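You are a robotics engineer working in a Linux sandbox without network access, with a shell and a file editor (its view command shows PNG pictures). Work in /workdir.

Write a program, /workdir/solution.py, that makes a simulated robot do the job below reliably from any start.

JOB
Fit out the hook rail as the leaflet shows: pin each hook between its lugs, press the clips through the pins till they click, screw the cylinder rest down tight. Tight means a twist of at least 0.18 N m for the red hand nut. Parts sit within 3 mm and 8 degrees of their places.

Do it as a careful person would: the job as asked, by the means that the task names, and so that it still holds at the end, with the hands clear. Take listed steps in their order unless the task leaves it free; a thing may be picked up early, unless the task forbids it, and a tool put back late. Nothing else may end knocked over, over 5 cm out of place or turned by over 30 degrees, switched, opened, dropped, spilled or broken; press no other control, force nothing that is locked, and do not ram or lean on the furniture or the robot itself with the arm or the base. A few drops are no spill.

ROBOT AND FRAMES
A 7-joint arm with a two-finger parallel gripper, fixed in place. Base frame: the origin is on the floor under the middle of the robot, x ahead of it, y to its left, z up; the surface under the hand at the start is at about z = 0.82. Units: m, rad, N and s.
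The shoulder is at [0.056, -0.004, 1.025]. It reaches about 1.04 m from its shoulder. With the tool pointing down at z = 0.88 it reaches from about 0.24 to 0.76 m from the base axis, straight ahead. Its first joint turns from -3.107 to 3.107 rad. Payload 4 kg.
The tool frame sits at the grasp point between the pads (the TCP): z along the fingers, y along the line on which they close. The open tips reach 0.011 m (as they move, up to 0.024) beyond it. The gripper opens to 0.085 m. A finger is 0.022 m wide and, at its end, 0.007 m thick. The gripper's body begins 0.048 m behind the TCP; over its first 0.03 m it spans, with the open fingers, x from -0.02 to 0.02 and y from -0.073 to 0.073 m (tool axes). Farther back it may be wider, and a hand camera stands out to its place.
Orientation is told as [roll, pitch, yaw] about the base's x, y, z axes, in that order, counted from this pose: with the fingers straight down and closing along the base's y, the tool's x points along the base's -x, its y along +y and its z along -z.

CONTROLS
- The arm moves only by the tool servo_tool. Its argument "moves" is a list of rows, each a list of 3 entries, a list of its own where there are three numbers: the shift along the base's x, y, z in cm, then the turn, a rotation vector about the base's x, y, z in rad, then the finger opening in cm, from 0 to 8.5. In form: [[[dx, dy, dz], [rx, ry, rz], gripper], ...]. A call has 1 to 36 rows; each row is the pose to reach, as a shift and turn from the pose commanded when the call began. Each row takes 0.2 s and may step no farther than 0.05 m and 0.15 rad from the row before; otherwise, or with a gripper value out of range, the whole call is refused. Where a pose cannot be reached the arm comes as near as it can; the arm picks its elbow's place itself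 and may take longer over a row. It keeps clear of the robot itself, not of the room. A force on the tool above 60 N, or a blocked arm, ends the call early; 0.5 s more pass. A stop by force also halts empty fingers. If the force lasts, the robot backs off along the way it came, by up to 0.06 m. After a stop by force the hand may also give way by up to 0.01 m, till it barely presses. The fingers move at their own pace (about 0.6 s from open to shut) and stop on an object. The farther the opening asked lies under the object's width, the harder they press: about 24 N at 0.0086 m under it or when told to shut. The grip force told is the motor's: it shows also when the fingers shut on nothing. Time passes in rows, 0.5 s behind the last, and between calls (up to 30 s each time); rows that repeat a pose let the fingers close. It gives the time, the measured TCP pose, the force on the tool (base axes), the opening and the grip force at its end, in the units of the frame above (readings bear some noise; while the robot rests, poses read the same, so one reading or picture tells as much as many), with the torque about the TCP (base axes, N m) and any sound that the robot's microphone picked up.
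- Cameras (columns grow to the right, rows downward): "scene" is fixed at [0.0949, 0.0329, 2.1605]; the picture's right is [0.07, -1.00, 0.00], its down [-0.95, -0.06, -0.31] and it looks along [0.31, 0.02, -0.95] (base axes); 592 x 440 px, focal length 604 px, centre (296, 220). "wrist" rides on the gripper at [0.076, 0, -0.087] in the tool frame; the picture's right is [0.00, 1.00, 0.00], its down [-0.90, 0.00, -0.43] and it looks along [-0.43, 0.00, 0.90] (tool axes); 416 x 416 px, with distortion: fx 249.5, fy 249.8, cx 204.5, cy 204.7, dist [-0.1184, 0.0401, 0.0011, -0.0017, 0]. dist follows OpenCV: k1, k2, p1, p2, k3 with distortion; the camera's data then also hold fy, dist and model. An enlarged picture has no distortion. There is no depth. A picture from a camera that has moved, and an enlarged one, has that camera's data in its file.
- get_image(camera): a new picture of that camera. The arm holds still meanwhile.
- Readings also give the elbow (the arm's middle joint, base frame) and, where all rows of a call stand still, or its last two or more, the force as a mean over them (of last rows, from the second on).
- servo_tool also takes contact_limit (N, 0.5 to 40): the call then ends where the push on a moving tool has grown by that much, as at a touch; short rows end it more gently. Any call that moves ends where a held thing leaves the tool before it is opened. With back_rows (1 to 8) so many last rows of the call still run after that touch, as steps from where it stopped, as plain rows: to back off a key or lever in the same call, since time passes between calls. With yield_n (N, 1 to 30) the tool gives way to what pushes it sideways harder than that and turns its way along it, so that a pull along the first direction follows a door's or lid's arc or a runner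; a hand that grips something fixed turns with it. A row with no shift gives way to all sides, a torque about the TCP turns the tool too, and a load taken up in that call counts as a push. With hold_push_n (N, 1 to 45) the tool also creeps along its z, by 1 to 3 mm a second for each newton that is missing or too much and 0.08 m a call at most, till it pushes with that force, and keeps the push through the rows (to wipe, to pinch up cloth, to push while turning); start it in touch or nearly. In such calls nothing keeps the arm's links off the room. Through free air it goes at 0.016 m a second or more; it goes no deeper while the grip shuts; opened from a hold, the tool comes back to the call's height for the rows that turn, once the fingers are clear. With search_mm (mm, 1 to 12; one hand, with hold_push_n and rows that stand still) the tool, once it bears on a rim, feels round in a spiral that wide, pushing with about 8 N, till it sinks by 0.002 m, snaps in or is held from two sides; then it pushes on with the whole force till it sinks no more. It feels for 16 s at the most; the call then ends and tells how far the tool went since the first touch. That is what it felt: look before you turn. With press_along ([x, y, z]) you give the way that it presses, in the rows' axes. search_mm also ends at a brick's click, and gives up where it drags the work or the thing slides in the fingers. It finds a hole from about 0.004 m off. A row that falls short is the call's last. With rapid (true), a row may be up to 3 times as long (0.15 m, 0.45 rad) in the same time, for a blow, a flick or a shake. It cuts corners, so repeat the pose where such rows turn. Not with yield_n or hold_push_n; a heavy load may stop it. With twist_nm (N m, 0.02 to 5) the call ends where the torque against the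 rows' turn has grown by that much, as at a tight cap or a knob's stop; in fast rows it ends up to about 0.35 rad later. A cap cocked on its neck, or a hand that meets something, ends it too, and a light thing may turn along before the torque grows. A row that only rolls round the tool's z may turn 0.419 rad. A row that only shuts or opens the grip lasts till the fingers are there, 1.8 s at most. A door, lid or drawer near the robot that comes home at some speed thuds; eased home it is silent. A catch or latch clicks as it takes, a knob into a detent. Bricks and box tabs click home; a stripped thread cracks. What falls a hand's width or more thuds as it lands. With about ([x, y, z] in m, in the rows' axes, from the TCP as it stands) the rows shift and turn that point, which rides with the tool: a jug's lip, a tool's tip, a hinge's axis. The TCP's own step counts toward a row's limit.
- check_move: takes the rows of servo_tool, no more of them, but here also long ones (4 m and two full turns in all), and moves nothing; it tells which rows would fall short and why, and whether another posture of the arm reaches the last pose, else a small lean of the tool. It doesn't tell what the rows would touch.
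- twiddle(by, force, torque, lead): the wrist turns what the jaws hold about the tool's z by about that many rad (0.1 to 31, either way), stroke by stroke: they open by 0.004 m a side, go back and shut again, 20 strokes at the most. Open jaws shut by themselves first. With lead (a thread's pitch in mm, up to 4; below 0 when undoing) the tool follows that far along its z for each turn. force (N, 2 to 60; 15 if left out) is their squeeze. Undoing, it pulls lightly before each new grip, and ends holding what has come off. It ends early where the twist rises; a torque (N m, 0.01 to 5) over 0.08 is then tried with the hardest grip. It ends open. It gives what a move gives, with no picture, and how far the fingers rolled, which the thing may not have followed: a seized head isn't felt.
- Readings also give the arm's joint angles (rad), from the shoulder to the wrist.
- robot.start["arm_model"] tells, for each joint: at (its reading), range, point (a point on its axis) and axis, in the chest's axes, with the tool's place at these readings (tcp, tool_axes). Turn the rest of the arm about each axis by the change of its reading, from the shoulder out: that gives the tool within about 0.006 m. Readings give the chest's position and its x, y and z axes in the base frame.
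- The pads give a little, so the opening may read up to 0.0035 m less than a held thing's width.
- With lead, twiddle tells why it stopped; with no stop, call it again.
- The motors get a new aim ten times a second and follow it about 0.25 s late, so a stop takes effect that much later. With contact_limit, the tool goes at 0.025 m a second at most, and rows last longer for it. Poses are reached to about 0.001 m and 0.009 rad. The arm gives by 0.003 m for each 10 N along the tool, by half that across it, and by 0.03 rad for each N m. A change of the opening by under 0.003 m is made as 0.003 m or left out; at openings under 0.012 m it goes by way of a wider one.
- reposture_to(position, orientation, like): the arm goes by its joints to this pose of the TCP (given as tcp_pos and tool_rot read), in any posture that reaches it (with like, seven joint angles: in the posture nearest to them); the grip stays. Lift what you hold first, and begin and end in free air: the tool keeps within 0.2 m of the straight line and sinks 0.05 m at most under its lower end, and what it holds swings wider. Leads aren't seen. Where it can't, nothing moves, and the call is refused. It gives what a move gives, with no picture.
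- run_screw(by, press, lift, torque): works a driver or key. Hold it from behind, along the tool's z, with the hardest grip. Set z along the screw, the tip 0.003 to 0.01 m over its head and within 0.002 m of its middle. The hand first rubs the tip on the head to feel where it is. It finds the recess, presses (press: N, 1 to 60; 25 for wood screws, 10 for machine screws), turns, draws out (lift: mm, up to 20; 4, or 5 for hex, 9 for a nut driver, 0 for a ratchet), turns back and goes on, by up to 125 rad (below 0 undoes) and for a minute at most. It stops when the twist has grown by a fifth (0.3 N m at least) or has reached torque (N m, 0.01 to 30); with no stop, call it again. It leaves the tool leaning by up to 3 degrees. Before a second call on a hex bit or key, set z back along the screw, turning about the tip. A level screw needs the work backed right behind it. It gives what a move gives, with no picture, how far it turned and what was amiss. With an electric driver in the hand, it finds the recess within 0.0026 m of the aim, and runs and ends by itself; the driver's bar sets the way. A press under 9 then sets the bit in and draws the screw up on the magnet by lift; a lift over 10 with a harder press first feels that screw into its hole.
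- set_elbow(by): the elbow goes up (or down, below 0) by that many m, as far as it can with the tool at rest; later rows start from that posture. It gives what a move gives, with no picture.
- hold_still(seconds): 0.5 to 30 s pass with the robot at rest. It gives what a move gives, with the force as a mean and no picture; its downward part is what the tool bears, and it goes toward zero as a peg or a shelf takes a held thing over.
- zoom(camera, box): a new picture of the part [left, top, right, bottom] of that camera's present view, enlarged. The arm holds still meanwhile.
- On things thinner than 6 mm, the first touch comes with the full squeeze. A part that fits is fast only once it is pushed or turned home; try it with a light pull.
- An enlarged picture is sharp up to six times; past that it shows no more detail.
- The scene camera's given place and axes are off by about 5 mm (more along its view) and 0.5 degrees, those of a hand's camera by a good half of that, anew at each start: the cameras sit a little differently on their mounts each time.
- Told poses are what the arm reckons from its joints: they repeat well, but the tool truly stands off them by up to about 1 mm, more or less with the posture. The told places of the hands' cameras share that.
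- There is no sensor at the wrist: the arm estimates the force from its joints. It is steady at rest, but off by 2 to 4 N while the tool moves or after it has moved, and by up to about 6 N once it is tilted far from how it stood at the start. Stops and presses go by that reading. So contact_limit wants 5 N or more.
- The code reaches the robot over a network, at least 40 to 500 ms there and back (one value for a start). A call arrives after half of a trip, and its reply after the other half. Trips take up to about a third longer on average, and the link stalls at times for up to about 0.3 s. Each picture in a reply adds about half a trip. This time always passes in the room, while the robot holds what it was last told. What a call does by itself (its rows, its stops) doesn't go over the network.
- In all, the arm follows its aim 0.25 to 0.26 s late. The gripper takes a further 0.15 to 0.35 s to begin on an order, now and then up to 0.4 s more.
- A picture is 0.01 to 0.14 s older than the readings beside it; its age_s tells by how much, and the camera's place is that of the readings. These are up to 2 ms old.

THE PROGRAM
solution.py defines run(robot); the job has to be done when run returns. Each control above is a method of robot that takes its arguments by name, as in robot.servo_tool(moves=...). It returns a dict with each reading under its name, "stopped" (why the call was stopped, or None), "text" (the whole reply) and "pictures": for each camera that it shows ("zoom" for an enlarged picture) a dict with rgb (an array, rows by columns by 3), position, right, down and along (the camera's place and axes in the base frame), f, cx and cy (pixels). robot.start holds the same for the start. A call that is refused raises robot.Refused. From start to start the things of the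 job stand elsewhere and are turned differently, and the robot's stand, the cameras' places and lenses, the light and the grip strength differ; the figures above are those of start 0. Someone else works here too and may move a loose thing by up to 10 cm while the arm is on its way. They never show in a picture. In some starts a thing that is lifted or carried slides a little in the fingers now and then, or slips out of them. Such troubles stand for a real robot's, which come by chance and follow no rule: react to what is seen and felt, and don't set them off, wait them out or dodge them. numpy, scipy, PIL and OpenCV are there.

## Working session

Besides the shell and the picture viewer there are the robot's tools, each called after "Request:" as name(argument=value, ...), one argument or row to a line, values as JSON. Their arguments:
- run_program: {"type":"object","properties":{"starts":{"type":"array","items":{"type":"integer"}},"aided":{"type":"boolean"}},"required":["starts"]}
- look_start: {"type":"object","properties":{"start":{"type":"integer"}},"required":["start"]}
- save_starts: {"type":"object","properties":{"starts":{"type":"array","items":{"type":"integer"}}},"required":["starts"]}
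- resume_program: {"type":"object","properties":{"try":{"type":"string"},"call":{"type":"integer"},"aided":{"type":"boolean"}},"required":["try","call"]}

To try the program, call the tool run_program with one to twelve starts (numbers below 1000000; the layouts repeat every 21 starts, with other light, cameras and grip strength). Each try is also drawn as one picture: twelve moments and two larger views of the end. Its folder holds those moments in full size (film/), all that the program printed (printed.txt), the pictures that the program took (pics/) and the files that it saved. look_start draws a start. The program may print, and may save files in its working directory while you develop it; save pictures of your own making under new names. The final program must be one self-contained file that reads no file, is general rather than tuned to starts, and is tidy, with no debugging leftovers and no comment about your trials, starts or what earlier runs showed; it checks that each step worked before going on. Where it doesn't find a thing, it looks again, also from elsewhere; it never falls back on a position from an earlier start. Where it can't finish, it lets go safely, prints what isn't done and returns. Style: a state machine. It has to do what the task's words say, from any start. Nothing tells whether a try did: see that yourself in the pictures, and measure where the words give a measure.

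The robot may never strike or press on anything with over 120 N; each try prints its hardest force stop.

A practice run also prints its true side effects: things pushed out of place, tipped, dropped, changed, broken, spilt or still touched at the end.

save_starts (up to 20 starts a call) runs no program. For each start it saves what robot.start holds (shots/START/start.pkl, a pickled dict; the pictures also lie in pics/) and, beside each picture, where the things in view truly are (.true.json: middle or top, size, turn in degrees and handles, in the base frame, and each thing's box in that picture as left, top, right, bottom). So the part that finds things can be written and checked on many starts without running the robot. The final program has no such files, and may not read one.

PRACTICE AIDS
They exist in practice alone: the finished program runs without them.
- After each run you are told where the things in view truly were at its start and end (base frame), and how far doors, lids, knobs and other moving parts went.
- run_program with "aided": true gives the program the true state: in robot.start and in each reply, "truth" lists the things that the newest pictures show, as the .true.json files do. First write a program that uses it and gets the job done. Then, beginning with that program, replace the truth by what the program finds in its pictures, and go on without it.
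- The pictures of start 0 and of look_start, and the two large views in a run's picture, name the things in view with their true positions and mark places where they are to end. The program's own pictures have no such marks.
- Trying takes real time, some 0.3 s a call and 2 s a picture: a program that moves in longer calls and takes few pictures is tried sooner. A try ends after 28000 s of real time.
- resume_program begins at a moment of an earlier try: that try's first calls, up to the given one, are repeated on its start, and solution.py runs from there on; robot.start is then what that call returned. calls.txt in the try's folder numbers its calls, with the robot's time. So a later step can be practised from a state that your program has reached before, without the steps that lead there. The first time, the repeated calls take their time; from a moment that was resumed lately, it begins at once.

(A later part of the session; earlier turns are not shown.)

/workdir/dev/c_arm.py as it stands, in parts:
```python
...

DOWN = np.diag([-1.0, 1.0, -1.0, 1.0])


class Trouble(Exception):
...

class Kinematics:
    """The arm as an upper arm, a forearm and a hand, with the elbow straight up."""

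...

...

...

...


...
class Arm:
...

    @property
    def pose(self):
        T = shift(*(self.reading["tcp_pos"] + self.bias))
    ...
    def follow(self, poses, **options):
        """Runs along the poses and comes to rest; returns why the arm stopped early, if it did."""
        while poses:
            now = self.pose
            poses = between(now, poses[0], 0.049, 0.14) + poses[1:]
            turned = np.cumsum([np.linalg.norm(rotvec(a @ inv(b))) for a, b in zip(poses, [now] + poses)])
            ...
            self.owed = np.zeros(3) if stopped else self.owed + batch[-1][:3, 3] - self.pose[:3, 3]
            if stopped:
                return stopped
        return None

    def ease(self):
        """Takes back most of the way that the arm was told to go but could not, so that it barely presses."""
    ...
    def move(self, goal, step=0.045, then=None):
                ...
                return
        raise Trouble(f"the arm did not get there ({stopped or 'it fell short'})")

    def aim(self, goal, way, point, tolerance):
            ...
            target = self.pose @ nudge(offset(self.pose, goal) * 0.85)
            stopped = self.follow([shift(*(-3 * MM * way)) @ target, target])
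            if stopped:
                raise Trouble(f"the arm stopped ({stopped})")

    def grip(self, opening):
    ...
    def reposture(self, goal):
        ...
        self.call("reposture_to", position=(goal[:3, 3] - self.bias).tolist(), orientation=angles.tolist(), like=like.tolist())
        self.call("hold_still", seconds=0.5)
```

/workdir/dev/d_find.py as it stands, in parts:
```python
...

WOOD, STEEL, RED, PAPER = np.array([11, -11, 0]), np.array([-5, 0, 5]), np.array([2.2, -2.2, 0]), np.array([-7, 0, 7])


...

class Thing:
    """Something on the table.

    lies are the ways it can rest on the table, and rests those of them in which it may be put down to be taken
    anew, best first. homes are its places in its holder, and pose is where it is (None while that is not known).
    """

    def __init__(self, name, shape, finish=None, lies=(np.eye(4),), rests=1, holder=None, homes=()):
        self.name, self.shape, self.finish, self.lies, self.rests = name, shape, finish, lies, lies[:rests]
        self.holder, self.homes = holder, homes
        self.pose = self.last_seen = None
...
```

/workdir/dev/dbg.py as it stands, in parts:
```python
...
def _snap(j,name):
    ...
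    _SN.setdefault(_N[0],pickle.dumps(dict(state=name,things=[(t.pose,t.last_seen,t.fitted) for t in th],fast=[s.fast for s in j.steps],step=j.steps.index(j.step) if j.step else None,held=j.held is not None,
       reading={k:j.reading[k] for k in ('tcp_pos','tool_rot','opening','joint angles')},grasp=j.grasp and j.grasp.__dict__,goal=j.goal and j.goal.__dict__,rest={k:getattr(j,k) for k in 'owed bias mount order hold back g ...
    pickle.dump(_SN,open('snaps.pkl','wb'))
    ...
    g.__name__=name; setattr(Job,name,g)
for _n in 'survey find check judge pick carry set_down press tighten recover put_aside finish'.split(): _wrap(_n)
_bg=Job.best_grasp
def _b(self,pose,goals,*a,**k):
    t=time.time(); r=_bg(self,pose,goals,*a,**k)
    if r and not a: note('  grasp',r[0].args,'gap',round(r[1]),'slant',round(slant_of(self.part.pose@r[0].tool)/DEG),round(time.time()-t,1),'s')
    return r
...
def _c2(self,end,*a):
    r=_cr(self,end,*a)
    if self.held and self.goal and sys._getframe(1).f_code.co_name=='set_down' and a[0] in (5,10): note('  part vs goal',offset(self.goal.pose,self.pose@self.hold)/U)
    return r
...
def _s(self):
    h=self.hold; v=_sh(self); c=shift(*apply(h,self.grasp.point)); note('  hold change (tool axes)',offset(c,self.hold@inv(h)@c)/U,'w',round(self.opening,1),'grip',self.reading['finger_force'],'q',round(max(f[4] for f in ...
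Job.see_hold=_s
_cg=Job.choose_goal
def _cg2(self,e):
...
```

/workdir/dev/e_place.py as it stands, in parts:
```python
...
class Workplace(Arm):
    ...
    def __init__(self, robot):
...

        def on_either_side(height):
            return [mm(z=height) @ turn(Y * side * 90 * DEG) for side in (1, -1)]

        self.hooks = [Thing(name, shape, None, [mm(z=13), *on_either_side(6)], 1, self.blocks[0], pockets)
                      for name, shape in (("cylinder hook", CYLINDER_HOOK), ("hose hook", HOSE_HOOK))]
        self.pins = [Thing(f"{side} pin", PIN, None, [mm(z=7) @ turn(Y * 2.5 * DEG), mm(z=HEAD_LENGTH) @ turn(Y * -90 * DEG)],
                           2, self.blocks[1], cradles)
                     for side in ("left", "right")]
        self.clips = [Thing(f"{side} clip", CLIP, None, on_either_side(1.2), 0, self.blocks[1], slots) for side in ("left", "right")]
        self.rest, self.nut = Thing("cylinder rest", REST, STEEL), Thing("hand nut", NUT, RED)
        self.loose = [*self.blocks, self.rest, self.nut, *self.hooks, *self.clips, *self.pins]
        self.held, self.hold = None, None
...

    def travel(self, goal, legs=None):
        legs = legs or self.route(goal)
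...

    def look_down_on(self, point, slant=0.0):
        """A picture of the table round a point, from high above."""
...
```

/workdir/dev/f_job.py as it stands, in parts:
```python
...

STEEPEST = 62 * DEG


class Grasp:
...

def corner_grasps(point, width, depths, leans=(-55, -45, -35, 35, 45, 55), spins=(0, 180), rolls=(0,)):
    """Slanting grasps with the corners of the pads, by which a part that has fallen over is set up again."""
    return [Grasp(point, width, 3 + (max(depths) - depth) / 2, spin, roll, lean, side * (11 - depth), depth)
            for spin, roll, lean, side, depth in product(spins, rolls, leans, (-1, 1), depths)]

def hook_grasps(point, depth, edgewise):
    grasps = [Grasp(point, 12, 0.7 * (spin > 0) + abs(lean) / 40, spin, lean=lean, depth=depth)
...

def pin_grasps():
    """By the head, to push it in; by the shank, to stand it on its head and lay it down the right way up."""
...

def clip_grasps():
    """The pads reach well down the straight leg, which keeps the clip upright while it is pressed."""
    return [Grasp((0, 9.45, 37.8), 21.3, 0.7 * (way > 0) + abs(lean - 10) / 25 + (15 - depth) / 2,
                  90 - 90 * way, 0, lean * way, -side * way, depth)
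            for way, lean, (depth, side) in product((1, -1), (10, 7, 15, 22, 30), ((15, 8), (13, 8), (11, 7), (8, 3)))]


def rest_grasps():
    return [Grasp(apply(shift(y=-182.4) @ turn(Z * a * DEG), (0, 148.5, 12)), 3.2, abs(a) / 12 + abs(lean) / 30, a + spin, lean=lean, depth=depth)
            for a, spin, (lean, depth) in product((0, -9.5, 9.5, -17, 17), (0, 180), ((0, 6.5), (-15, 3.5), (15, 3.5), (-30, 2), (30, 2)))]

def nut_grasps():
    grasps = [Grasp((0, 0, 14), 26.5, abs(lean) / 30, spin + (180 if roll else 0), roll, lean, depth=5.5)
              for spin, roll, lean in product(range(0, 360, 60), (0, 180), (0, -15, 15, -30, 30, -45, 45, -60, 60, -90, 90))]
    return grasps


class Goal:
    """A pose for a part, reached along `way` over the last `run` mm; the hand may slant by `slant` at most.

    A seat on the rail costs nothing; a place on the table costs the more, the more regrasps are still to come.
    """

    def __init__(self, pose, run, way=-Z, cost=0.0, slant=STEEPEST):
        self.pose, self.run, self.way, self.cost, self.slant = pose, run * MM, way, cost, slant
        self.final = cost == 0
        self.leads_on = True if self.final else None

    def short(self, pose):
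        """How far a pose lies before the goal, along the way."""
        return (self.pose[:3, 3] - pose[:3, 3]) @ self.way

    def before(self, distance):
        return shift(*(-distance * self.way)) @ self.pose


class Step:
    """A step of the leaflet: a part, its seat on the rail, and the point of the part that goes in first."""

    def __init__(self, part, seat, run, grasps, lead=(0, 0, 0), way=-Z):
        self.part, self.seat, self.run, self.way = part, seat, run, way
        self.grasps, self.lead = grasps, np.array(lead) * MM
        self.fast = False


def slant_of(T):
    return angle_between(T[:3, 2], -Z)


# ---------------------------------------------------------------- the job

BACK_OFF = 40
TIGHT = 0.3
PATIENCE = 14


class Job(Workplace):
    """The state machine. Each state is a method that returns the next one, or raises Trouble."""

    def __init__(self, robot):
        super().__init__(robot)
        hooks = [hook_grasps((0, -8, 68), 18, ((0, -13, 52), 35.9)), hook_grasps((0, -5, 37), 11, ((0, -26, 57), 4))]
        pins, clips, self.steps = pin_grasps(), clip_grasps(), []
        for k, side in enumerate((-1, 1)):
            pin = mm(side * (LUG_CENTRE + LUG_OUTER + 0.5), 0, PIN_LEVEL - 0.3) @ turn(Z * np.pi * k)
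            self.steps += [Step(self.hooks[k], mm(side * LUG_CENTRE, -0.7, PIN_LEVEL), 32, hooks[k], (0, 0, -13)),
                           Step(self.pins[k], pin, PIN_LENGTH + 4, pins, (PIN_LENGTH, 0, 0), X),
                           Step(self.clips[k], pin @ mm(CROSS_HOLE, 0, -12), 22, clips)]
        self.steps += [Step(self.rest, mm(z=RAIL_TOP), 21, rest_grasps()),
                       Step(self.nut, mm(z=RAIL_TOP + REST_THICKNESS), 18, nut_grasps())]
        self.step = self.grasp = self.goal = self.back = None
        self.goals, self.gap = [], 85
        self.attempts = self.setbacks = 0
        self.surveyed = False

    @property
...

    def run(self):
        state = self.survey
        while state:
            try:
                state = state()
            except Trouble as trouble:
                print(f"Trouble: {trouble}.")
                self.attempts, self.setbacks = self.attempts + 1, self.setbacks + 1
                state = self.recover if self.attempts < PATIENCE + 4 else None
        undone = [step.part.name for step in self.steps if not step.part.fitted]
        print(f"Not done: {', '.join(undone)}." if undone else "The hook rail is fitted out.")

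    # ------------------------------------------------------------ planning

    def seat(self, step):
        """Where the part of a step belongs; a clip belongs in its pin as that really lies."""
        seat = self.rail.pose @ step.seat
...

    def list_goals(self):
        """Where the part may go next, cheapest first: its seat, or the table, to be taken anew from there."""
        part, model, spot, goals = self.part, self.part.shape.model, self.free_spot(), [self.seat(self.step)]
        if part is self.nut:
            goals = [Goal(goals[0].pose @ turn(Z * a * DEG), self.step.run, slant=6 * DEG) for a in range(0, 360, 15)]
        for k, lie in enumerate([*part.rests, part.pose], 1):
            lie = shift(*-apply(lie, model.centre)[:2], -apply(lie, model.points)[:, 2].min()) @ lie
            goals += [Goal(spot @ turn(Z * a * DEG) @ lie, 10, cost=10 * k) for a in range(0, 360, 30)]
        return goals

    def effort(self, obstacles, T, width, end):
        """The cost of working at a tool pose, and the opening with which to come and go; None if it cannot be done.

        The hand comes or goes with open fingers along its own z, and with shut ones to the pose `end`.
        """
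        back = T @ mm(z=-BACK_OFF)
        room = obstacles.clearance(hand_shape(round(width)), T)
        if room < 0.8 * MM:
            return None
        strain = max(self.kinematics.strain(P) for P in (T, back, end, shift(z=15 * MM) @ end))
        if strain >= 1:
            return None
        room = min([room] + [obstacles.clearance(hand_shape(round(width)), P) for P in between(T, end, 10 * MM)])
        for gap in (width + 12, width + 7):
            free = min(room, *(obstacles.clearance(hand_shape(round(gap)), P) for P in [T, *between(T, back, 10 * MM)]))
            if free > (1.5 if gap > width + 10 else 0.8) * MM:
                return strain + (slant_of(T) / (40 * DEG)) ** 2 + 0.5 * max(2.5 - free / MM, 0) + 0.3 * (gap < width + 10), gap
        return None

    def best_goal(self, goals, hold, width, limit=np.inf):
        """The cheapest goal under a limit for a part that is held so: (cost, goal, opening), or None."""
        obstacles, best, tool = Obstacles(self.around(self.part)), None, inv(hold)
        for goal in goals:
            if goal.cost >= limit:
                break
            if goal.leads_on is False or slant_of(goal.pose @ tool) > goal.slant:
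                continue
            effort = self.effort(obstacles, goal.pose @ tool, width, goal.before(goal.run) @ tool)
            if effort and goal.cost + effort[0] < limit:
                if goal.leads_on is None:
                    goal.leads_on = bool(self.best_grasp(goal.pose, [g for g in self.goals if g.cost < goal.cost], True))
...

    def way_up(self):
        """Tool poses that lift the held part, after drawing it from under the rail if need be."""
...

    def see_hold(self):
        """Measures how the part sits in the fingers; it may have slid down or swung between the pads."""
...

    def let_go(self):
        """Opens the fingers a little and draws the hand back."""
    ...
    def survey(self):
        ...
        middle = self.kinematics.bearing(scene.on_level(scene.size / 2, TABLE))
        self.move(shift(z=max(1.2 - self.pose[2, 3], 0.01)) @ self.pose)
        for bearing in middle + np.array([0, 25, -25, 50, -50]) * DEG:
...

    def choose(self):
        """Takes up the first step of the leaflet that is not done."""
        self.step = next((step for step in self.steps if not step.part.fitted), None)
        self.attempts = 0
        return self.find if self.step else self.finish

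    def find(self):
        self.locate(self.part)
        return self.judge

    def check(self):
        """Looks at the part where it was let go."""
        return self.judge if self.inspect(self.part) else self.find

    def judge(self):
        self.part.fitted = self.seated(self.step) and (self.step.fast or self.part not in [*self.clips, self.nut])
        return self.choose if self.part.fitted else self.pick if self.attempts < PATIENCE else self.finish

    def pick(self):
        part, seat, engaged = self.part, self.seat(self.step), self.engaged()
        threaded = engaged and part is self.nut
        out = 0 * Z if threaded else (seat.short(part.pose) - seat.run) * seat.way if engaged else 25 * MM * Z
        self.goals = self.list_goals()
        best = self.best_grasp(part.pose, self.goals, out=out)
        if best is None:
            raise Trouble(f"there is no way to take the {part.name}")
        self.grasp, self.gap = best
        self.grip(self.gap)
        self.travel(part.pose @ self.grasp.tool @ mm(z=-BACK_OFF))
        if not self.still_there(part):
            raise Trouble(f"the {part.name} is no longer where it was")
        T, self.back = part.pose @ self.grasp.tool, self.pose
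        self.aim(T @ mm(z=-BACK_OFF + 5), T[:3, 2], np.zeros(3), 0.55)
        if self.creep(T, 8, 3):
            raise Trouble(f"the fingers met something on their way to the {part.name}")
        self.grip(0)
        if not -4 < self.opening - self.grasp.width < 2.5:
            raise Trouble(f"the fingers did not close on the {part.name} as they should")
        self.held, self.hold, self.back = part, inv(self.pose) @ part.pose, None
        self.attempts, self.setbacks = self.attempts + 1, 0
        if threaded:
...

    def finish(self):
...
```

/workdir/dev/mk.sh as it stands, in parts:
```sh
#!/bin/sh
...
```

View /workdir/tmp/a.png

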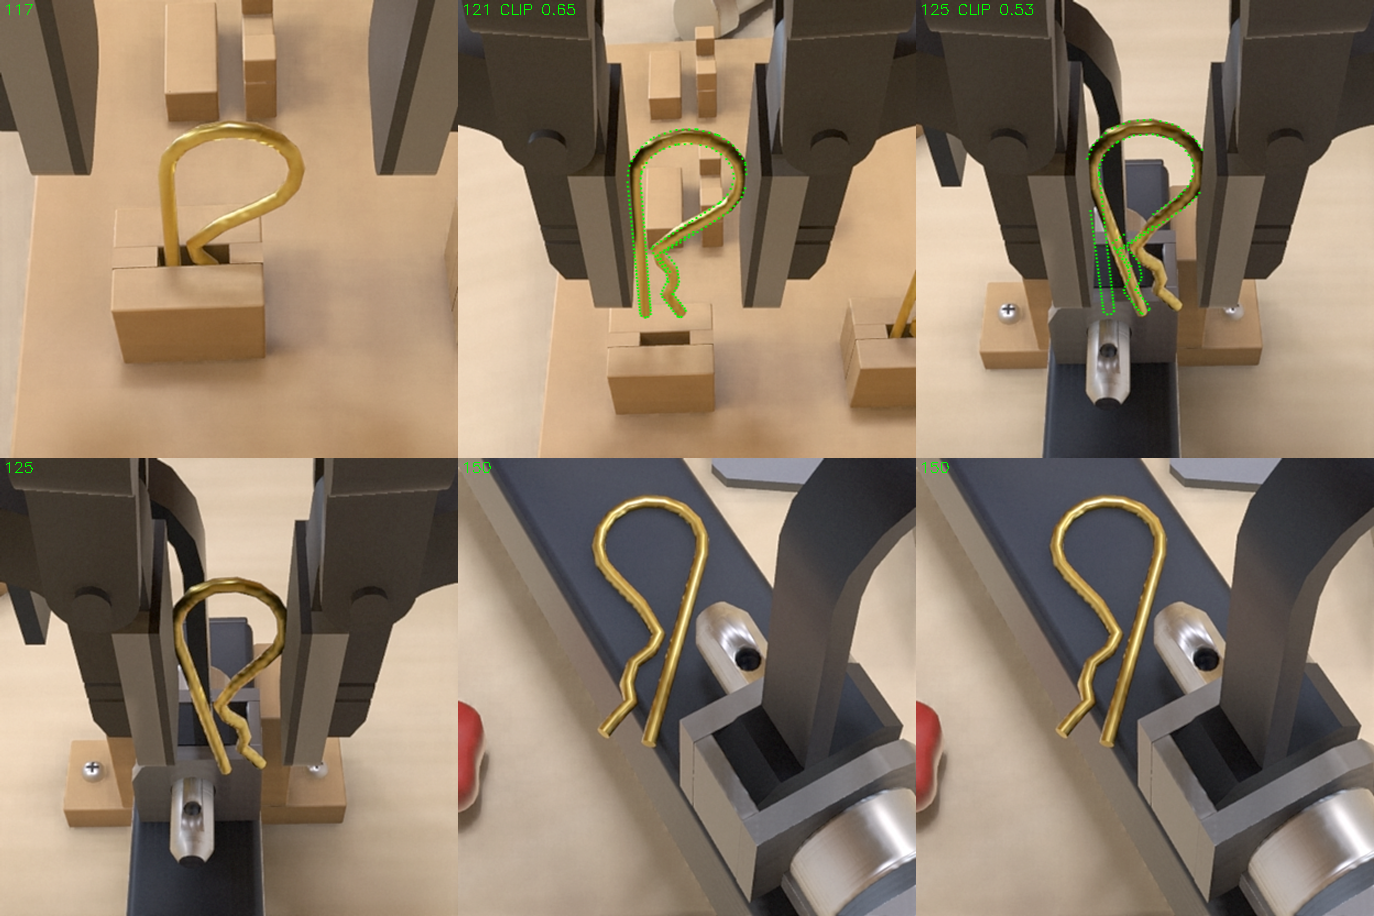

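```bash
cd /workdir; cp -r dev tmp/dev_bak1; cat > tmp/e.py <<'EOF'
exec(open('/workdir/tmp/ed.py').read())
# ---------------- arm
sub('c_arm.py','''class Kinematics:''','''class OutOfReach(Trouble):
    """The arm fell short of a pose, as when it has wound itself up."""


class Kinematics:''',
'''        while poses:
            now = self.pose
''','''        for _ in range(len(poses) // 10 + 6):
            now = self.pose
''','''            if stopped:
                return stopped
        return None
''','''            if stopped or not poses:
                return stopped
        return "out of reach"
''','''        raise Trouble(f"the arm did not get there ({stopped or 'it fell short'})")
''','''        if stopped and "out of reach" not in stopped:
            raise Trouble(f"the arm stopped ({stopped})")
        raise OutOfReach("the arm fell short")
''','''        self.call("hold_still", seconds=0.5)
''','''        self.call("hold_still", seconds=0.5)

    def unwind(self):
        """Rises above everything, and there takes up the plain posture again."""
        bearing, here = self.kinematics.bearing(self.pose[:3, 3]), self.pose
        high = placed(0.52 * np.cos(bearing), 0.52 * np.sin(bearing), HIGH, bearing) @ DOWN
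        self.follow(between(here, shift(z=max(HIGH - 0.15 - here[2, 3], 0.005)) @ here))
        self.follow(between(self.pose, shift(*(high[:3, 3] - self.pose[:3, 3])) @ self.pose))
        if self.pose[2, 3] < HIGH - 0.07:
            raise Trouble("the arm cannot rise")
        self.reposture(high)
''','''DOWN = np.diag([-1.0, 1.0, -1.0, 1.0])
''','''DOWN = np.diag([-1.0, 1.0, -1.0, 1.0])
HIGH = 1.21
''')
# ---------------- place
cut('e_place.py','    def travel(self','    def look_down_on','''    def take(self, legs):
        if legs is None:
            raise Trouble("there is no free way for the hand")
        for k, (T, turning) in enumerate(legs, 1):
            if abs(self.reading["joint angles"][2]) > 0.9:
                self.call("set_elbow", by=0.4)
            if np.linalg.norm(offset(self.pose, T) / spread(1.5, 1.5, 1.5, 1, 1, 1)) > 1 or (turning and len(legs) > 1):
                self.move(T, 0.03 if k == len(legs) > 1 else 0.045, legs[-1][0] if turning else None)

    def travel(self, goal, legs=None):
        """Goes to a pose; where the arm falls short, it tries once more from the plain posture."""
        try:
            self.take(legs or self.route(goal))
        except OutOfReach:
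            self.unwind()
            self.take(self.route(goal))

    def stand_at(self, poses):
        """Goes with open fingers to the first of the poses that is free and within reach; tells if there was one."""
        obstacles = Obstacles(self.around())
        fine = (T for T in poses if self.kinematics.strain(T) < 1 and abs(self.kinematics.joints(T)[6]) < 2.9
                and obstacles.clearance(hand_shape(85), T) > 12 * MM)
        for T in islice(fine, 6):
            legs = self.route(T)
            if legs is None:
                continue
            try:
                self.travel(T, legs)
            except OutOfReach:
                continue
            if self.order < 85:
                self.grip(85)
            return True
        return False

''')
sub('e_place.py','''        self.rest, self.nut = Thing("cylinder rest", REST, STEEL), Thing("hand nut", NUT, RED)
''','''        self.rest = Thing("cylinder rest", REST, STEEL)
        self.nut = Thing("hand nut", NUT, RED, [lying(NUT, roll=roll) for roll in (0, 90, 63, 180)],
                         [[np.eye(4)], [turn(X * 90 * DEG) @ turn(Z * a * DEG) for a in range(0, 360, 60)]])
''','''
        def on_either_side(height):
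            return [mm(z=height) @ turn(Y * side * 90 * DEG) for side in (1, -1)]

        self.hooks = [Thing(name, shape, None, [mm(z=13), *on_either_side(6)], 1, self.blocks[0], pockets)
                      for name, shape in (("cylinder hook", CYLINDER_HOOK), ("hose hook", HOSE_HOOK))]
        self.pins = [Thing(f"{side} pin", PIN, None, [mm(z=7) @ turn(Y * 2.5 * DEG), mm(z=HEAD_LENGTH) @ turn(Y * -90 * DEG)],
                           2, self.blocks[1], cradles)
                     for side in ("left", "right")]
        self.clips = [Thing(f"{side} clip", CLIP, None, on_either_side(1.2), 0, self.blocks[1], slots) for side in ("left", "right")]
''','''        self.hooks = [Thing(name, shape, None, [lying(shape, pitch) for pitch in (0, 90, -90)], [[np.eye(4)]], self.blocks[0], pockets)
                      for name, shape in (("cylinder hook", CYLINDER_HOOK), ("hose hook", HOSE_HOOK))]
        flat, on_head = lying(PIN, 2.5), lying(PIN, -90)
        self.pins = [Thing(f"{side} pin", PIN, None, [flat, on_head], [[flat], [on_head]], self.blocks[1], cradles)
                     for side in ("left", "right")]
        self.clips = [Thing(f"{side} clip", CLIP, GOLD, [lying(CLIP, 90), lying(CLIP, -90)], [], self.blocks[1], slots)
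                      for side in ("left", "right")]
''')
sub('d_find.py','''WOOD, STEEL, RED, PAPER = np.array([11, -11, 0]), np.array([-5, 0, 5]), np.array([2.2, -2.2, 0]), np.array([-7, 0, 7])
''','''WOOD, STEEL, RED, GOLD, PAPER = np.array([[11, -11, 0], [-5, 0, 5], [2.2, -2.2, 0], [3, 1, -4], [-7, 0, 7]])
''','''class Thing:
    """Something on the table.

    lies are the ways it can rest on the table, and rests those of them in which it may be put down to be taken
    anew, best first. homes are its places in its holder, and pose is where it is (None while that is not known).
    """

    def __init__(self, name, shape, finish=None, lies=(np.eye(4),), rests=1, holder=None, homes=()):
        self.name, self.shape, self.finish, self.lies, self.rests = name, shape, finish, lies, lies[:rests]
''','''def lowest(shape, T):
    return apply(T, shape.model.points)[:, 2].min()


def lying(shape, pitch=0, roll=0):
    """The pose of a shape that is turned by so many degrees and then rests on the level zero."""
    T = turn(Y * pitch * DEG) @ turn(X * roll * DEG)
    return shift(z=-lowest(shape, T)) @ T


class Thing:
    """Something on the table.

    lies are the ways it can rest on the table, and rests the groups of ways in which it may be put down to be taken
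    anew, best first. homes are its places in its holder, and pose is where it is (None while that is not known).
    """

    def __init__(self, name, shape, finish=None, lies=(np.eye(4),), rests=([np.eye(4)],), holder=None, homes=()):
        self.name, self.shape, self.finish, self.lies, self.rests = name, shape, finish, lies, rests
''')
# ---------------- job
cut('f_job.py','def hook_grasps','def pin_grasps','''def hook_grasps(point, depths, edgewise):
    grasps = [Grasp(point, 12, 0.7 * (spin > 0) + abs(lean) / 40 + (depth < max(depths)), spin, lean=lean, depth=depth)
              for spin, lean, depth in product((-90, 90), (0, -12, 12, -25, 25, -40, 40), depths)]
    return grasps + [g for spot, width in (edgewise, ((0, 0, 0), 26)) for g in corner_grasps(spot, width, (2, 3, 4))]


''')
cut('f_job.py','def clip_grasps','def rest_grasps','''def clip_grasps():
    """The pads reach well down the straight leg, which keeps the clip upright while it is pressed."""
    loop = (0, 9.45, 37.8), 21.3
    return ([Grasp(*loop, 0.7 * (way > 0) + abs(lean - 10) / 25 + (15 - depth) / 2, 90 - 90 * way, 0, lean * way, -side * way, depth)
             for way, lean, (depth, side) in product((1, -1), (10, 7, 15, 22, 30, 40), ((15, 8), (13, 8), (11, 7), (8, 3), (4, 4)))]
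            + corner_grasps(*loop, (0.8,), (-60, -52, -45, -35, 35, 45, 52, 60), cost=8))


''')
cut('f_job.py','def nut_grasps','class Step','''def nut_grasps():
    """Between the lobes or across two of them, and from any side, since the nut may have fallen over."""
    leans = [(lean, depth) for lean in (0, 8, 15, 22) for depth in (11, 8)] + [(lean, 5.5) for lean in (0, 8, 22, *range(15, 181, 15))]
    grasps = []
    for spin in range(0, 360, 30):
        width = 30.3 if spin % 60 else 26.5
        grasps += [Grasp((0, 0, 14), width, min(lean / 30, 2) + (11 - depth) / 5 + spin % 60 / 60, spin, 0, lean * way, depth=depth)
                   for lean, depth in leans for way in (1, -1)]
        grasps += corner_grasps((0, 0, 13), width, (4,), (-150, -135, -120, 120, 135, 150), (spin,))
    return grasps


class Goal:
    """A pose for a part, reached along `way` over the last `run` mm; the hand may slant by `slant` at most.

    Its seat costs nothing; any other place costs the more, the more regrasps are still to come. leads_on tells
    whether the part can be taken on from there to a cheaper goal (None while that is not known).
    """

    def __init__(self, pose, run, way=-Z, cost=0.0, slant=STEEPEST):
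        self.pose, self.run, self.way, self.cost, self.slant = pose, run * MM, way, cost, slant
        self.final, self.on_rail = cost == 0, cost < REGRASP
        self.leads_on = True if self.on_rail else None

    def short(self, pose):
        """How far a pose lies before the goal, along the way."""
        return (self.pose[:3, 3] - pose[:3, 3]) @ self.way

    def before(self, distance):
        return shift(*(-distance * self.way)) @ self.pose


''')
sub('f_job.py','STEEPEST = 62 * DEG\n','STEEPEST = 62 * DEG\nREGRASP = 10\n',
'spins=(0, 180), rolls=(0,)):','spins=(0, 180), rolls=(0,), cost=3):','Grasp(point, width, 3 + (max','Grasp(point, width, cost + (max')
cut('f_job.py','class Step','def slant_of','''class Step:
    """A step of the leaflet: a part, its seat on the rail, and the point of the part that goes in first.

    The part is pushed in with `push` N, and is in once it is less than `slack` mm from its seat.
    """

    def __init__(self, part, seat, run, grasps, push, slack, lead=(0, 0, 0), way=-Z):
        self.part, self.seat, self.run, self.way = part, seat, run, way
        self.grasps, self.push, self.slack, self.lead = grasps, push, slack * MM, np.array(lead) * MM
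        self.attempts, self.fast = 0, False


''')
cut('f_job.py','BACK_OFF = 40','    @property\n    def part','''BACK_OFF = 40
TIGHT = 0.3
PATIENCE = 24


class Job(Workplace):
    """The state machine. Each state is a method that returns the next one, or raises Trouble."""

    def __init__(self, robot):
        super().__init__(robot)
        hooks = [hook_grasps((0, -8, 68), (27, 18), ((0, -13, 52), 35.9)), hook_grasps((0, -5, 37), (21, 11), ((0, -26, 57), 4))]
        pins, clips, self.steps = pin_grasps(), clip_grasps(), []
        for k, side in enumerate((-1, 1)):
            pin = mm(side * (LUG_CENTRE + LUG_OUTER + 0.5), 0, PIN_LEVEL - 0.3) @ turn(Z * np.pi * k)
            self.steps += [Step(self.hooks[k], mm(side * LUG_CENTRE, -0.7, PIN_LEVEL), 32, hooks[k], 5, 5, (0, 0, -13)),
                           Step(self.pins[k], pin, PIN_LENGTH + 4, pins, 10, 3, (PIN_LENGTH, 0, 0), X),
                           Step(self.clips[k], pin @ mm(CROSS_HOLE, 0, -12), 22, clips, 5, 3)]
        self.steps += [Step(self.rest, mm(z=RAIL_TOP), 21, rest_grasps(), 5, 3),
                       Step(self.nut, mm(z=RAIL_TOP + REST_THICKNESS), 18, nut_grasps(), 5, 10)]
        self.step = self.grasp = self.goal = self.back = None
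        self.goals, self.gap, self.daring = [], 85, 0.0
        self.setbacks, self.surveyed = 0, False

''')
cut('f_job.py','    def run(self):','    # ------------------------------------------------------------ planning','''    def run(self):
        state = self.survey
        while state:
            try:
                state = state()
            except Trouble as trouble:
                print(f"Trouble: {trouble}.")
                self.setbacks += 1
                if self.step:
                    self.step.attempts += 1
                spent = self.setbacks > 12 or self.step and self.step.attempts > PATIENCE + 6
                state = None if spent or state == self.finish else self.recover
        undone = [step.part.name for step in self.steps if not step.part.fitted]
        print(f"Not done: {', '.join(undone)}." if undone else "The hook rail is fitted out.")

''')
cut('f_job.py','    def list_goals','    def way_up','''    def list_goals(self):
        """Where the part may go next, cheapest first: its seat, or another place from which it is taken anew."""
        part, seat, run, spot = self.part, self.seat(self.step), self.step.run, self.free_spot()
        goals = [seat]
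        if part is self.nut:
            goals = [Goal(seat.pose @ turn(Z * a * DEG), run, slant=6 * DEG) for a in range(0, 360, 15)]
        elif part in self.pins and not self.engaged():
            goals.append(Goal(seat.before(18 * MM), run - 18, seat.way, REGRASP / 2))
        elif part in self.clips and not self.engaged():
            goals.append(Goal(seat.pose @ turn(Z * np.pi), run, seat.way, REGRASP / 2))
        for k, lies in enumerate([*part.rests, [part.pose]], 1):
            for lie in lies:
                lie = shift(*-apply(lie, part.shape.model.centre)[:2], -lowest(part.shape, lie)) @ lie
                goals += [Goal(spot @ turn(Z * a * DEG) @ lie, 10, cost=REGRASP * k) for a in range(0, 360, 30)]
        return goals

    def effort(self, obstacles, T, width, end):
        """The cost of working at a tool pose, and the opening with which to come and go; None if it cannot be done.

        The hand comes or goes with open fingers along its own z, and with shut ones to the pose `end`.
        """
        back, least = T @ mm(z=-BACK_OFF), (0.8 - self.daring) * MM
        room = obstacles.clearance(hand_shape(round(width)), T)
        if room < least:
            return None
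        strain = max(self.kinematics.strain(P) for P in (T, back, end, shift(z=15 * MM) @ end))
        if strain >= 1 + self.daring / 2:
            return None
        room = min([room] + [obstacles.clearance(hand_shape(round(width)), P) for P in between(T, end, 10 * MM)])
        for gap, needed in ((width + 12, 1.5 * MM), (width + 7, least)):
            free = min(room, *(obstacles.clearance(hand_shape(round(gap)), P) for P in [T, *between(T, back, 10 * MM)]))
            if free > needed:
                return strain + (slant_of(T) / (40 * DEG)) ** 2 + 0.5 * max(2.5 - free / MM, 0) + 0.3 * (gap < width + 10), gap
        return None

    def best_goal(self, goals, hold, width, limit=np.inf):
        """The cheapest goal under a limit for a part that is held so: (cost, goal, opening), or None."""
        obstacles, best, tool = Obstacles(self.around(self.part)), None, inv(hold)
        for goal in goals:
            if goal.cost >= limit:
                break
            if goal.leads_on is False or slant_of(goal.pose @ tool) > goal.slant + self.daring * 10 * DEG:
                continue
            effort = self.effort(obstacles, goal.pose @ tool, width, goal.before(goal.run) @ tool)
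            if effort and goal.cost + effort[0] < limit:
                if goal.leads_on is None:
                    goal.leads_on = bool(self.best_grasp(goal.pose, [g for g in self.goals if g.cost < goal.cost], True))
                if goal.leads_on:
                    limit = goal.cost + effort[0]
                    best = limit, goal, effort[1]
        return best

    def best_grasp(self, pose, goals, any_will_do=False, out=25 * MM * Z):
        """The cheapest grasp that takes the part from a pose to one of the goals: (grasp, opening), or None."""
        floor = min(TABLE, lowest(self.part.shape, pose)) - (2 * MM if self.part in self.clips else 0)
        obstacles, best, limit = Obstacles(self.around(self.part), floor), None, np.inf
        options = [(slant_of(pose @ grasp.tool), grasp) for grasp in self.step.grasps]
        options = [(grasp.cost + (slant / (40 * DEG)) ** 2, grasp) for slant, grasp in options if slant < STEEPEST]
        for least, grasp in sorted(options, key=lambda option: option[0]):
            if least >= limit or (best and any_will_do):
                break
            T = pose @ grasp.tool
            effort = self.effort(obstacles, T, grasp.width, shift(*out) @ T)
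            onward = effort and self.best_goal(goals, inv(grasp.tool), grasp.width, limit - grasp.cost - effort[0])
            if onward:
                best, limit = (grasp, effort[1]), grasp.cost + effort[0] + onward[0]
        return best

    def plan(self):
        """Chooses a grasp, at need with less room to spare; tells whether it pushes an engaged part straight on."""
        part, seat, engaged = self.part, self.seat(self.step), self.engaged()
        short = max(seat.short(part.pose), 0)
        lined_up = part is self.nut or np.linalg.norm(offset(seat.pose, part.pose)[3:]) < 35 * DEG
        for self.daring in (0.0, 0.7):
            self.goals = self.list_goals()
            if engaged and lined_up:
                onward = [Goal(g.pose, short / MM + 1.5, g.way, slant=g.slant) for g in self.goals if g.final]
                best = self.best_grasp(part.pose, onward, out=0 * Z)
                if best:
                    self.goals = onward
                    self.grasp, self.gap = best
                    return True
            best = self.best_grasp(part.pose, self.goals, out=(short - seat.run) * seat.way if engaged else 25 * MM * Z)
            if best:
                self.grasp, self.gap = best
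                return False
        raise Trouble(f"there is no way to take the {part.name}")

''')
cut('f_job.py','    def see_hold','    def let_go','''    def feel_round(self, way):
        """Leads a part that bears on a rim round in a widening spiral, with a growing push along the way."""
        side = unit(np.cross(way, self.pose[:3, 1]))
        turns = np.arange(24)[:, None]
        steps = way * np.minimum(1 + 0.7 * turns, 6) + np.minimum(0.5 + 0.15 * turns, 2) * (
            side * np.cos(0.8 * turns) + np.cross(way, side) * np.sin(0.8 * turns))
        self.ease()
        self.glide([mm(*step) @ self.pose for step in [*steps, way * 6]])

    def see_hold(self):
        """Measures how the part sits in the fingers; it may have slid down, swung or rolled between the pads."""
        model, pads = self.part.shape.model, shift(*apply(self.hold, self.grasp.point))
        view = self.view(apply(self.pose @ self.hold, model.centre), model.radius + 16 * MM)
        others = self.solids(self.pose[:3, 3], self.part)
        down = pads @ turn(Y * np.arctan2(-view.tool[2, 0], -view.tool[2, 2]))
        rolls = (0, -14, 14, -28, 28) if self.part in self.clips else (0,)
        slid = [(down @ mm(z=way) @ turn(Y * swing * DEG) @ turn(X * roll * DEG) @ inv(down) @ self.hold, spread(1.2, 0.7, 3, 4, 7, 2))
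                for way, swing, roll in product((1, 6, 11, 16, 21), (0, -18, 18), rolls)]
        fits = [Fit([view], model, view.tool @ hold, covariance(sigma, inv(hold) @ down), others, 60)
                for hold, sigma in [(self.hold, spread(0.7, 0.7, 0.7, 2, 2, 1.5)), *slid]]
        fit = max(fits, key=lambda f: (f.count > 40) * (f.quality + 0.04 * (f is fits[0])))
        if fit.quality < SEEN + 0.1:
            raise Trouble(f"the {self.part.name} was not made out in the fingers")
        self.hold = inv(view.tool) @ fit.pose

    def choose_goal(self, goals):
        """Takes the best of the goals for the part as it is held; tells whether any would do."""
        self.daring += 0.3
        best = self.best_goal(goals, self.hold, self.grasp.width)
        self.daring -= 0.3
        if best:
            _, self.goal, self.gap = best
        return bool(best)

''')
sub('c_arm.py','''            stopped = self.follow([shift(*(-3 * MM * way)) @ target, target])
            if stopped:
                raise Trouble(f"the arm stopped ({stopped})")
''','''            self.glide([shift(*(-3 * MM * way)) @ target, target])
''','''    def ease(self):''','''    def glide(self, poses):
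        stopped = self.follow(poses)
        if stopped:
            raise Trouble(f"the arm stopped ({stopped})")

    def ease(self):''')
cut('f_job.py','    def choose(self)','    def finish','''    def choose(self):
        """Takes up the first step of the leaflet that is not done."""
        self.step = next((step for step in self.steps if not step.part.fitted), None)
        self.setbacks = 0
        return self.find if self.step else self.finish

    def find(self):
        self.locate(self.part)
        return self.judge

    def check(self):
        """Looks at the part where it was let go."""
        return self.judge if self.inspect(self.part) else self.find

    def judge(self):
        self.part.fitted = self.seated(self.step) and (self.step.fast or self.part not in [*self.clips, self.nut])
        return self.choose if self.part.fitted else self.pick if self.step.attempts < PATIENCE else self.finish

    def pick(self):
        part, seat, engaged = self.part, self.seat(self.step), self.engaged()
        push_on = self.plan()
        self.grip(self.gap)
        self.travel(part.pose @ self.grasp.tool @ mm(z=-BACK_OFF))
        if not self.still_there(part):
            raise Trouble(f"the {part.name} is no longer where it was")
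        T, self.back = part.pose @ self.grasp.tool, self.pose
        self.aim(T @ mm(z=-BACK_OFF + 5), T[:3, 2], np.zeros(3), 0.55)
        if self.creep(T, 8, 3):
            raise Trouble(f"the fingers met something on their way to the {part.name}")
        if part in self.clips and slant_of(part.pose @ DOWN) > 70 * DEG:
            self.glide([mm(z=-2) @ T])
        self.grip(0)
        if not -4 < self.opening - self.grasp.width < 2.5:
            raise Trouble(f"the fingers did not close on the {part.name} as they should")
        self.held, self.hold, self.back = part, inv(self.pose) @ part.pose, None
        self.step.attempts, self.setbacks = self.step.attempts + 1, 0
        if push_on:
            return self.tighten if part is self.nut else self.push_on
        for T in [shift(*(seat.short(part.pose) - seat.run) * seat.way) @ self.pose] if engaged else self.way_up():
            if self.creep(T, 15, 4):
                self.let_go()
                raise Trouble(f"the {part.name} is caught on something")
        return self.carry

    def carry(self):
        """Brings the part before its goal, and makes sure there how it is held."""
        self.see_hold()
        for _ in range(4):
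            if not self.choose_goal([g for g in self.goals if not g.on_rail or self.setbacks < 3]):
                raise Trouble(f"there is no way to set the {self.part.name} down as it is held")
            before = shift(z=8 * MM) @ self.goal.before(self.goal.run)
            self.travel(before @ inv(self.hold))
            self.see_hold()
            if np.linalg.norm(offset(before, self.pose @ self.hold) / spread(4, 4, 4, 6, 6, 6)) < 1 and self.choose_goal([self.goal]):
                return self.set_down
        raise Trouble(f"the {self.part.name} keeps shifting in the fingers")

    def push_on(self):
        """Goes on with a part that was left on its way into its seat, and lets go of it where it ends."""
        self.goal = self.goals[0]
        self.creep(self.goal.before(self.goal.run) @ inv(self.hold), 10)
        if self.slide_in() < self.step.slack and self.part in self.clips:
            return self.press
        self.let_go()
        return self.check

    def set_down(self):
        """Lines the part up and slides it along the way into its goal."""
        goal = self.goal
        start, self.back = goal.before(goal.run) @ inv(self.hold), self.pose
        if self.creep(start, 6, 4):
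            raise Trouble(f"the {self.part.name} met something before its place")
        self.aim(start, goal.way, apply(self.hold, self.step.lead), 0.3)
        short = self.slide_in()
        if goal.on_rail and short > self.step.slack:
            self.ease()
            self.creep(start, 25, 3)
            raise Trouble(f"the {self.part.name} stuck {short / MM:.0f} mm before its seat")
        self.back = None
        if goal.final and self.part is self.nut:
            return self.tighten
        if goal.final and self.part in self.clips and slant_of(self.pose) < 33 * DEG:
            return self.press
        self.let_go()
        return self.check

    def press(self):
        """Presses the clip ever harder until it clicks, or slides too far in the fingers."""
        self.heard, level = "", self.pose[2, 3]
        for _ in range(12):
            depth = np.clip((11 - self.force[2]) * 0.8, 2, 8)
            stopped = self.follow(between(self.pose, mm(z=-depth) @ self.pose, 2 * MM))
            if stopped or self.heard or level - self.pose[2, 3] > 5 * MM or self.force[2] > 22:
                break
        self.step.fast = "snap" in self.heard or "click" in self.heard
        self.let_go()
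        return self.check

    def tighten(self):
        """Takes the nut high on its knob, and runs it down its thread until the twist says that it is tight."""
        self.ease()
        self.nut.pose, self.held = self.pose @ self.hold, None
        self.grip(self.grasp.width + 9)
        start = placed(*self.seat(self.step).pose[:2, 3], self.nut.pose[2, 3] + 8 * MM, twist(self.pose @ DOWN)) @ DOWN
        self.glide([start @ mm(z=-reach_of_tips(self.grasp.width))])
        level = self.pose[2, 3]
        for _ in range(6):
            stopped = self.call("twiddle", by=12.5, force=20, torque=TIGHT, lead=1.25)
            self.order = self.opening
            if stopped:
                break
        self.nut.pose = shift(z=self.pose[2, 3] - level) @ self.nut.pose
        self.step.fast, self.gap = "torque asked for" in (stopped or ""), 42
        self.let_go()
        return self.check

    def recover(self):
        """Gets the hand free after a trouble, and goes on from what it then holds."""
        if self.held and self.opening < max(self.grasp.width - 5, 0.7):
            self.held.pose, self.held = self.pose @ self.hold, None
            self.part.lose()
        if not self.held and self.order < self.gap:
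            self.grip(self.gap)
        if self.back is not None:
            back, self.back = self.back, None
            self.move(back, 8 * MM)
        if self.held:
            return self.carry if self.setbacks < 5 and self.step.attempts < PATIENCE else self.put_aside
        if self.setbacks > 8 or self.step and self.step.attempts >= PATIENCE:
            return self.finish
        return self.find if self.step else self.choose if self.surveyed else self.survey

    def put_aside(self):
        """Lowers the part, just as it is held, on to a free spot of the table, or else on to what is below."""
        level = lowest(self.part.shape, self.pose @ self.hold)
        above = shift(*(self.free_spot()[:3, 3] - [*self.pose[:2, 3], level - 0.04])) @ self.pose
        legs = self.route(above)
        if legs:
            self.travel(above, legs)
        self.creep(shift(z=TABLE - self.pose[2, 3]) @ self.pose, 6, 3)
        self.let_go()
        return self.check

''')
sub('f_job.py','''    def see_hold(self):''','''    def slide_in(self):
        """Pushes the part along the way of its goal, feeling past rims; tells how far before the goal it stopped."""
        goal, step = self.goal, self.step
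        beyond = 0 if goal.way[2] > -0.5 and not goal.final else 6 if self.part in [*self.pins, *self.hooks] and goal.final else 3.5
        for tries_left in (2, 1, 0):
            distance = goal.short(self.pose @ self.hold) + beyond * MM
            self.creep(shift(*(goal.way * distance)) @ self.pose, step.push if goal.on_rail else 5)
            short = goal.short(self.pose @ self.hold)
            if short < step.slack or not (tries_left and goal.on_rail) or self.part in self.clips:
                break
            self.feel_round(goal.way)
            if goal.short(self.pose @ self.hold) > short - 1 * MM:
                break
        return short

    def see_hold(self):''','self.move(shift(z=max(1.2 - self.pose[2, 3], 0.01)) @ self.pose)','self.move(shift(z=max(HIGH - self.pose[2, 3], 0.01)) @ self.pose)')
sub('dbg.py',"rest={k:getattr(self,k)".replace('self','j')+" for k in 'owed bias mount order hold back gap attempts setbacks surveyed'.split()}","attempts=[s.attempts for s in j.steps],rest={k:getattr(j,k) for k in 'owed bias mount order hold back gap daring setbacks surveyed'.split()}",
"carry set_down press","carry push_on set_down press","=='set_down' and a[0] in (5,10)","=='slide_in'","    if r and not a: note","    if r and not a: note",
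"round(max(f[4] for f in _FITS[-16:]),2)","round(max(f[4] for f in _FITS[-80:] if f[0]==_FITS[-1][0]),2)",
"_cg=Job.choose_goal","""for _n in ('feel_round','unwind'):
    def _w(self,*a,_f=getattr(Job,_n),_n=_n): note('  >>',_n,np.array(self.reading['joint angles']) if _n=='unwind' else ''); return _f(self,*a)
    setattr(Job,_n,_w)
_cg=Job.choose_goal""")
EOF
python3 tmp/e.py; sed -i 's/if len(fs)==16 else/if len(fs)>=16 else/' tmp/show.py; dev/mk.sh dev/dbg.py; cat > tmp/t.py <<'EOF'
exec(open('/workdir/tmp/off.py').read())
import itertools
j=load('027_start3',389); t=time.time(); print(j.plan(),j.grasp.args,j.gap,j.daring,time.time()-t)
# feasibility of fallen parts at many places, per layout
rng=np.random.default_rng(0)
for run,call in (('027_start8',None),('027_start1',None),('027_start4',None),('026_start0',None),('027_start2',None),('027_start3',None)):
    S=pickle.load(open(sorted(glob.glob(f'/workdir/runs/{run}*'))[-1]+'/snaps.pkl','rb')); c=sorted(S)[1]
    for k,st in enumerate(range(8)):
        j=load(run,c); j.step=j.steps[st]
        for s in j.steps[:st]: s.part.pose=j.rail.pose@s.seat; s.part.fitted=True
        p=j.part; res=[]
        if p is j.rest: continue
        for li,lie in enumerate(p.lies):
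            out=''
            for n in range(5):
                while True:
                    T=placed(*(j.rail.pose@mm(rng.uniform(-250,250),rng.uniform(-200,-50)))[:2,3],TABLE,rng.uniform(0,6.28))@lie
                    if Obstacles(j.around(p),0).clearance(p.shape,T)>0.015: break
                p.pose=T; t=time.time()
                try:
                    j.plan(); g=j.best_goal(j.goals,inv(j.grasp.tool),j.grasp.width); out+=f'{g[1].cost:.0f}'+('!' if j.daring else '')+(f'({time.time()-t:.0f}s)' if time.time()-t>4 else '')+' '
                except Trouble: out+=f'X({time.time()-t:.0f}s) '
            res.append(out)
        print(run,p.name,' | '.join(res),flush=True)
EOF
timeout 560 python3 tmp/t.py
```

```text
False [[0, 0, 14], 30.3, 1.6, 210, 0, 15, ('depth', 8)] 42.3 0.0 0.2686500549316406
027_start8 cylinder hook 0 0 0 0 0  | X(0s) 10 10 X(0s) X(0s)  | 0 0 0 0! X(0s) 
027_start8 left pin 0 0 0 0 10  | 20 10 10 20 20 
027_start8 left clip X(0s) X(0s) 5 X(0s) X(0s)  | 0 0 0 0! 0! 
027_start8 hose hook 0 0 0 0 0  | X(0s) 0 X(0s) 0 0  | 0 X(0s) X(0s) 20 0 
027_start8 right pin 0 0 0 0 0!  | 10 20 10 20 10 
027_start8 right clip X(0s) X(0s) X(0s) X(0s) X(0s)  | X(0s) X(0s) X(0s) X(0s) X(0s) 
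027_start8 hand nut 0 0 0 0 0  | 20 20 10 20 X(0s)  | 10 10 20 20 10  | 20 20 20 20 20 
027_start1 cylinder hook 0 0 0 0 0  | X(0s) X(0s) 10 10 X(0s)  | X(0s) 0 X(0s) X(0s) X(0s) 
027_start1 left pin 0 0 0 0 0  | 20 10 10 20 20 
027_start1 left clip X(0s) 5 X(0s) 5 X(0s)  | X(0s) 0! X(0s) X(0s) 0 
027_start1 hose hook 0 0 0 0 0  | X(0s) 0! 20! 0 20  | X(0s) X(0s) 0 X(0s) 0 
027_start1 right pin 10 0 0 0 0  | 20(5s) 20(5s) 20 10 10 
027_start1 right clip X(0s) 5 X(0s) X(0s) 5  | X(0s) 0 0 X(0s) X(0s) 
027_start1 hand nut 0 0 0 0 10  | 10 10 10 10 10  | 10 10 20 20 10  | 20 20 20 20 20 
027_start4 cylinder hook 0 0 0 0 0  | 0 0 X(0s) 20 0  | X(0s) 20! 0 0 0 
027_start4 left pin 0 0 0 0 0  | 20(4s) 20 10 20 10 
027_start4 left clip 5 X(0s) X(0s) X(0s) 5  | 0 0 X(0s) X(0s) 0 
027_start4 hose hook 0 0 0 0 0  | X(0s) X(0s) 0 0 10  | X(0s) 10 X(0s) 10 10! 
027_start4 right pin 0 0 0 0 0  | 10 10 10 20 20 
027_start4 right clip X(0s) 5 X(0s) 5 5  | X(0s) X(0s) X(0s) X(0s) X(0s) 
027_start4 hand nut 0 0 0 0 0  | X(0s) 20 20! X(0s) 20  | 10 10 10 10 X(0s)  | 20 20 20 20 20 
026_start0 cylinder hook 0 0 0 0 0  | 10 10 10 X(0s) 10  | 0 0! 0! 20 X(0s) 
026_start0 left pin 0 0 0 0 0  | 20 10 20 20 20 
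026_start0 left clip X(0s) 5 5 X(0s) 5  | 0 0 X(0s) 0! 0 
026_start0 hose hook 0 0 0 0 0  | 0 0! 0 0 20  | 20 0 20 X(0s) 0 
026_start0 right pin 0 0 0 0 0  | 20 10 10 20 20 
026_start0 right clip 5! X(0s) 5 5 X(0s)  | X(0s) X(0s) 0 X(0s) X(0s) 
026_start0 hand nut 0 0 0 0 0  | 20 10 20 20 10  | 10 10 10 10 10  | 20 20 20 20 20 
027_start2 cylinder hook 0 0 0 0 0  | 0 20 0 0 0  | 20 0! 0! 0 0 
027_start2 left pin 0 0 0 0 0  | 10 20 10 20(4s) 10 
027_start2 left clip X(0s) 5! X(0s) X(0s) X(0s)  | 0 X(0s) 0 0 0 
027_start2 hose hook 0 0 0 0 0  | 20 0 20 X(0s) 0  | 20! 0 0 0 0 
027_start2 right pin 0 0 0 0 0  | 10 20 20(4s) 20 20 
027_start2 right clip 5 5 X(0s) X(0s) X(0s)  | X(0s) 0 0 X(0s) X(0s) 
027_start2 hand nut 0 0 0 0 0  | 20 10 20 10 X(0s)  | 10 10 10 10 10  | 20 20 30 20 20 
027_start3 cylinder hook 0 0 0 0 0  | 10 20 20! 10 20  | 0 X(0s) 0 0 0 
027_start3 left pin 0 0 0 0 0  | 10 10 10 20 10 
027_start3 left clip 5 5 5 X(0s) 5!  | X(0s) 0 0 0 0! 
027_start3 hose hook 0 0 0 0 0  | X(0s) 0 0 X(0s) X(0s)  | 0 0 0 X(0s) 0 
027_start3 right pin 0! 0 10 0 0  | 10 10 10 20 20 
027_start3 right clip X(0s) 5 X(0s) X(0s) 5  | 0! X(0s) X(0s) 0 X(0s) 
027_start3 hand nut 0 0 0 0 0  | 20 10 10 10 20  | 10 10 10 10 10  | 20 20 30 20 20 
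```

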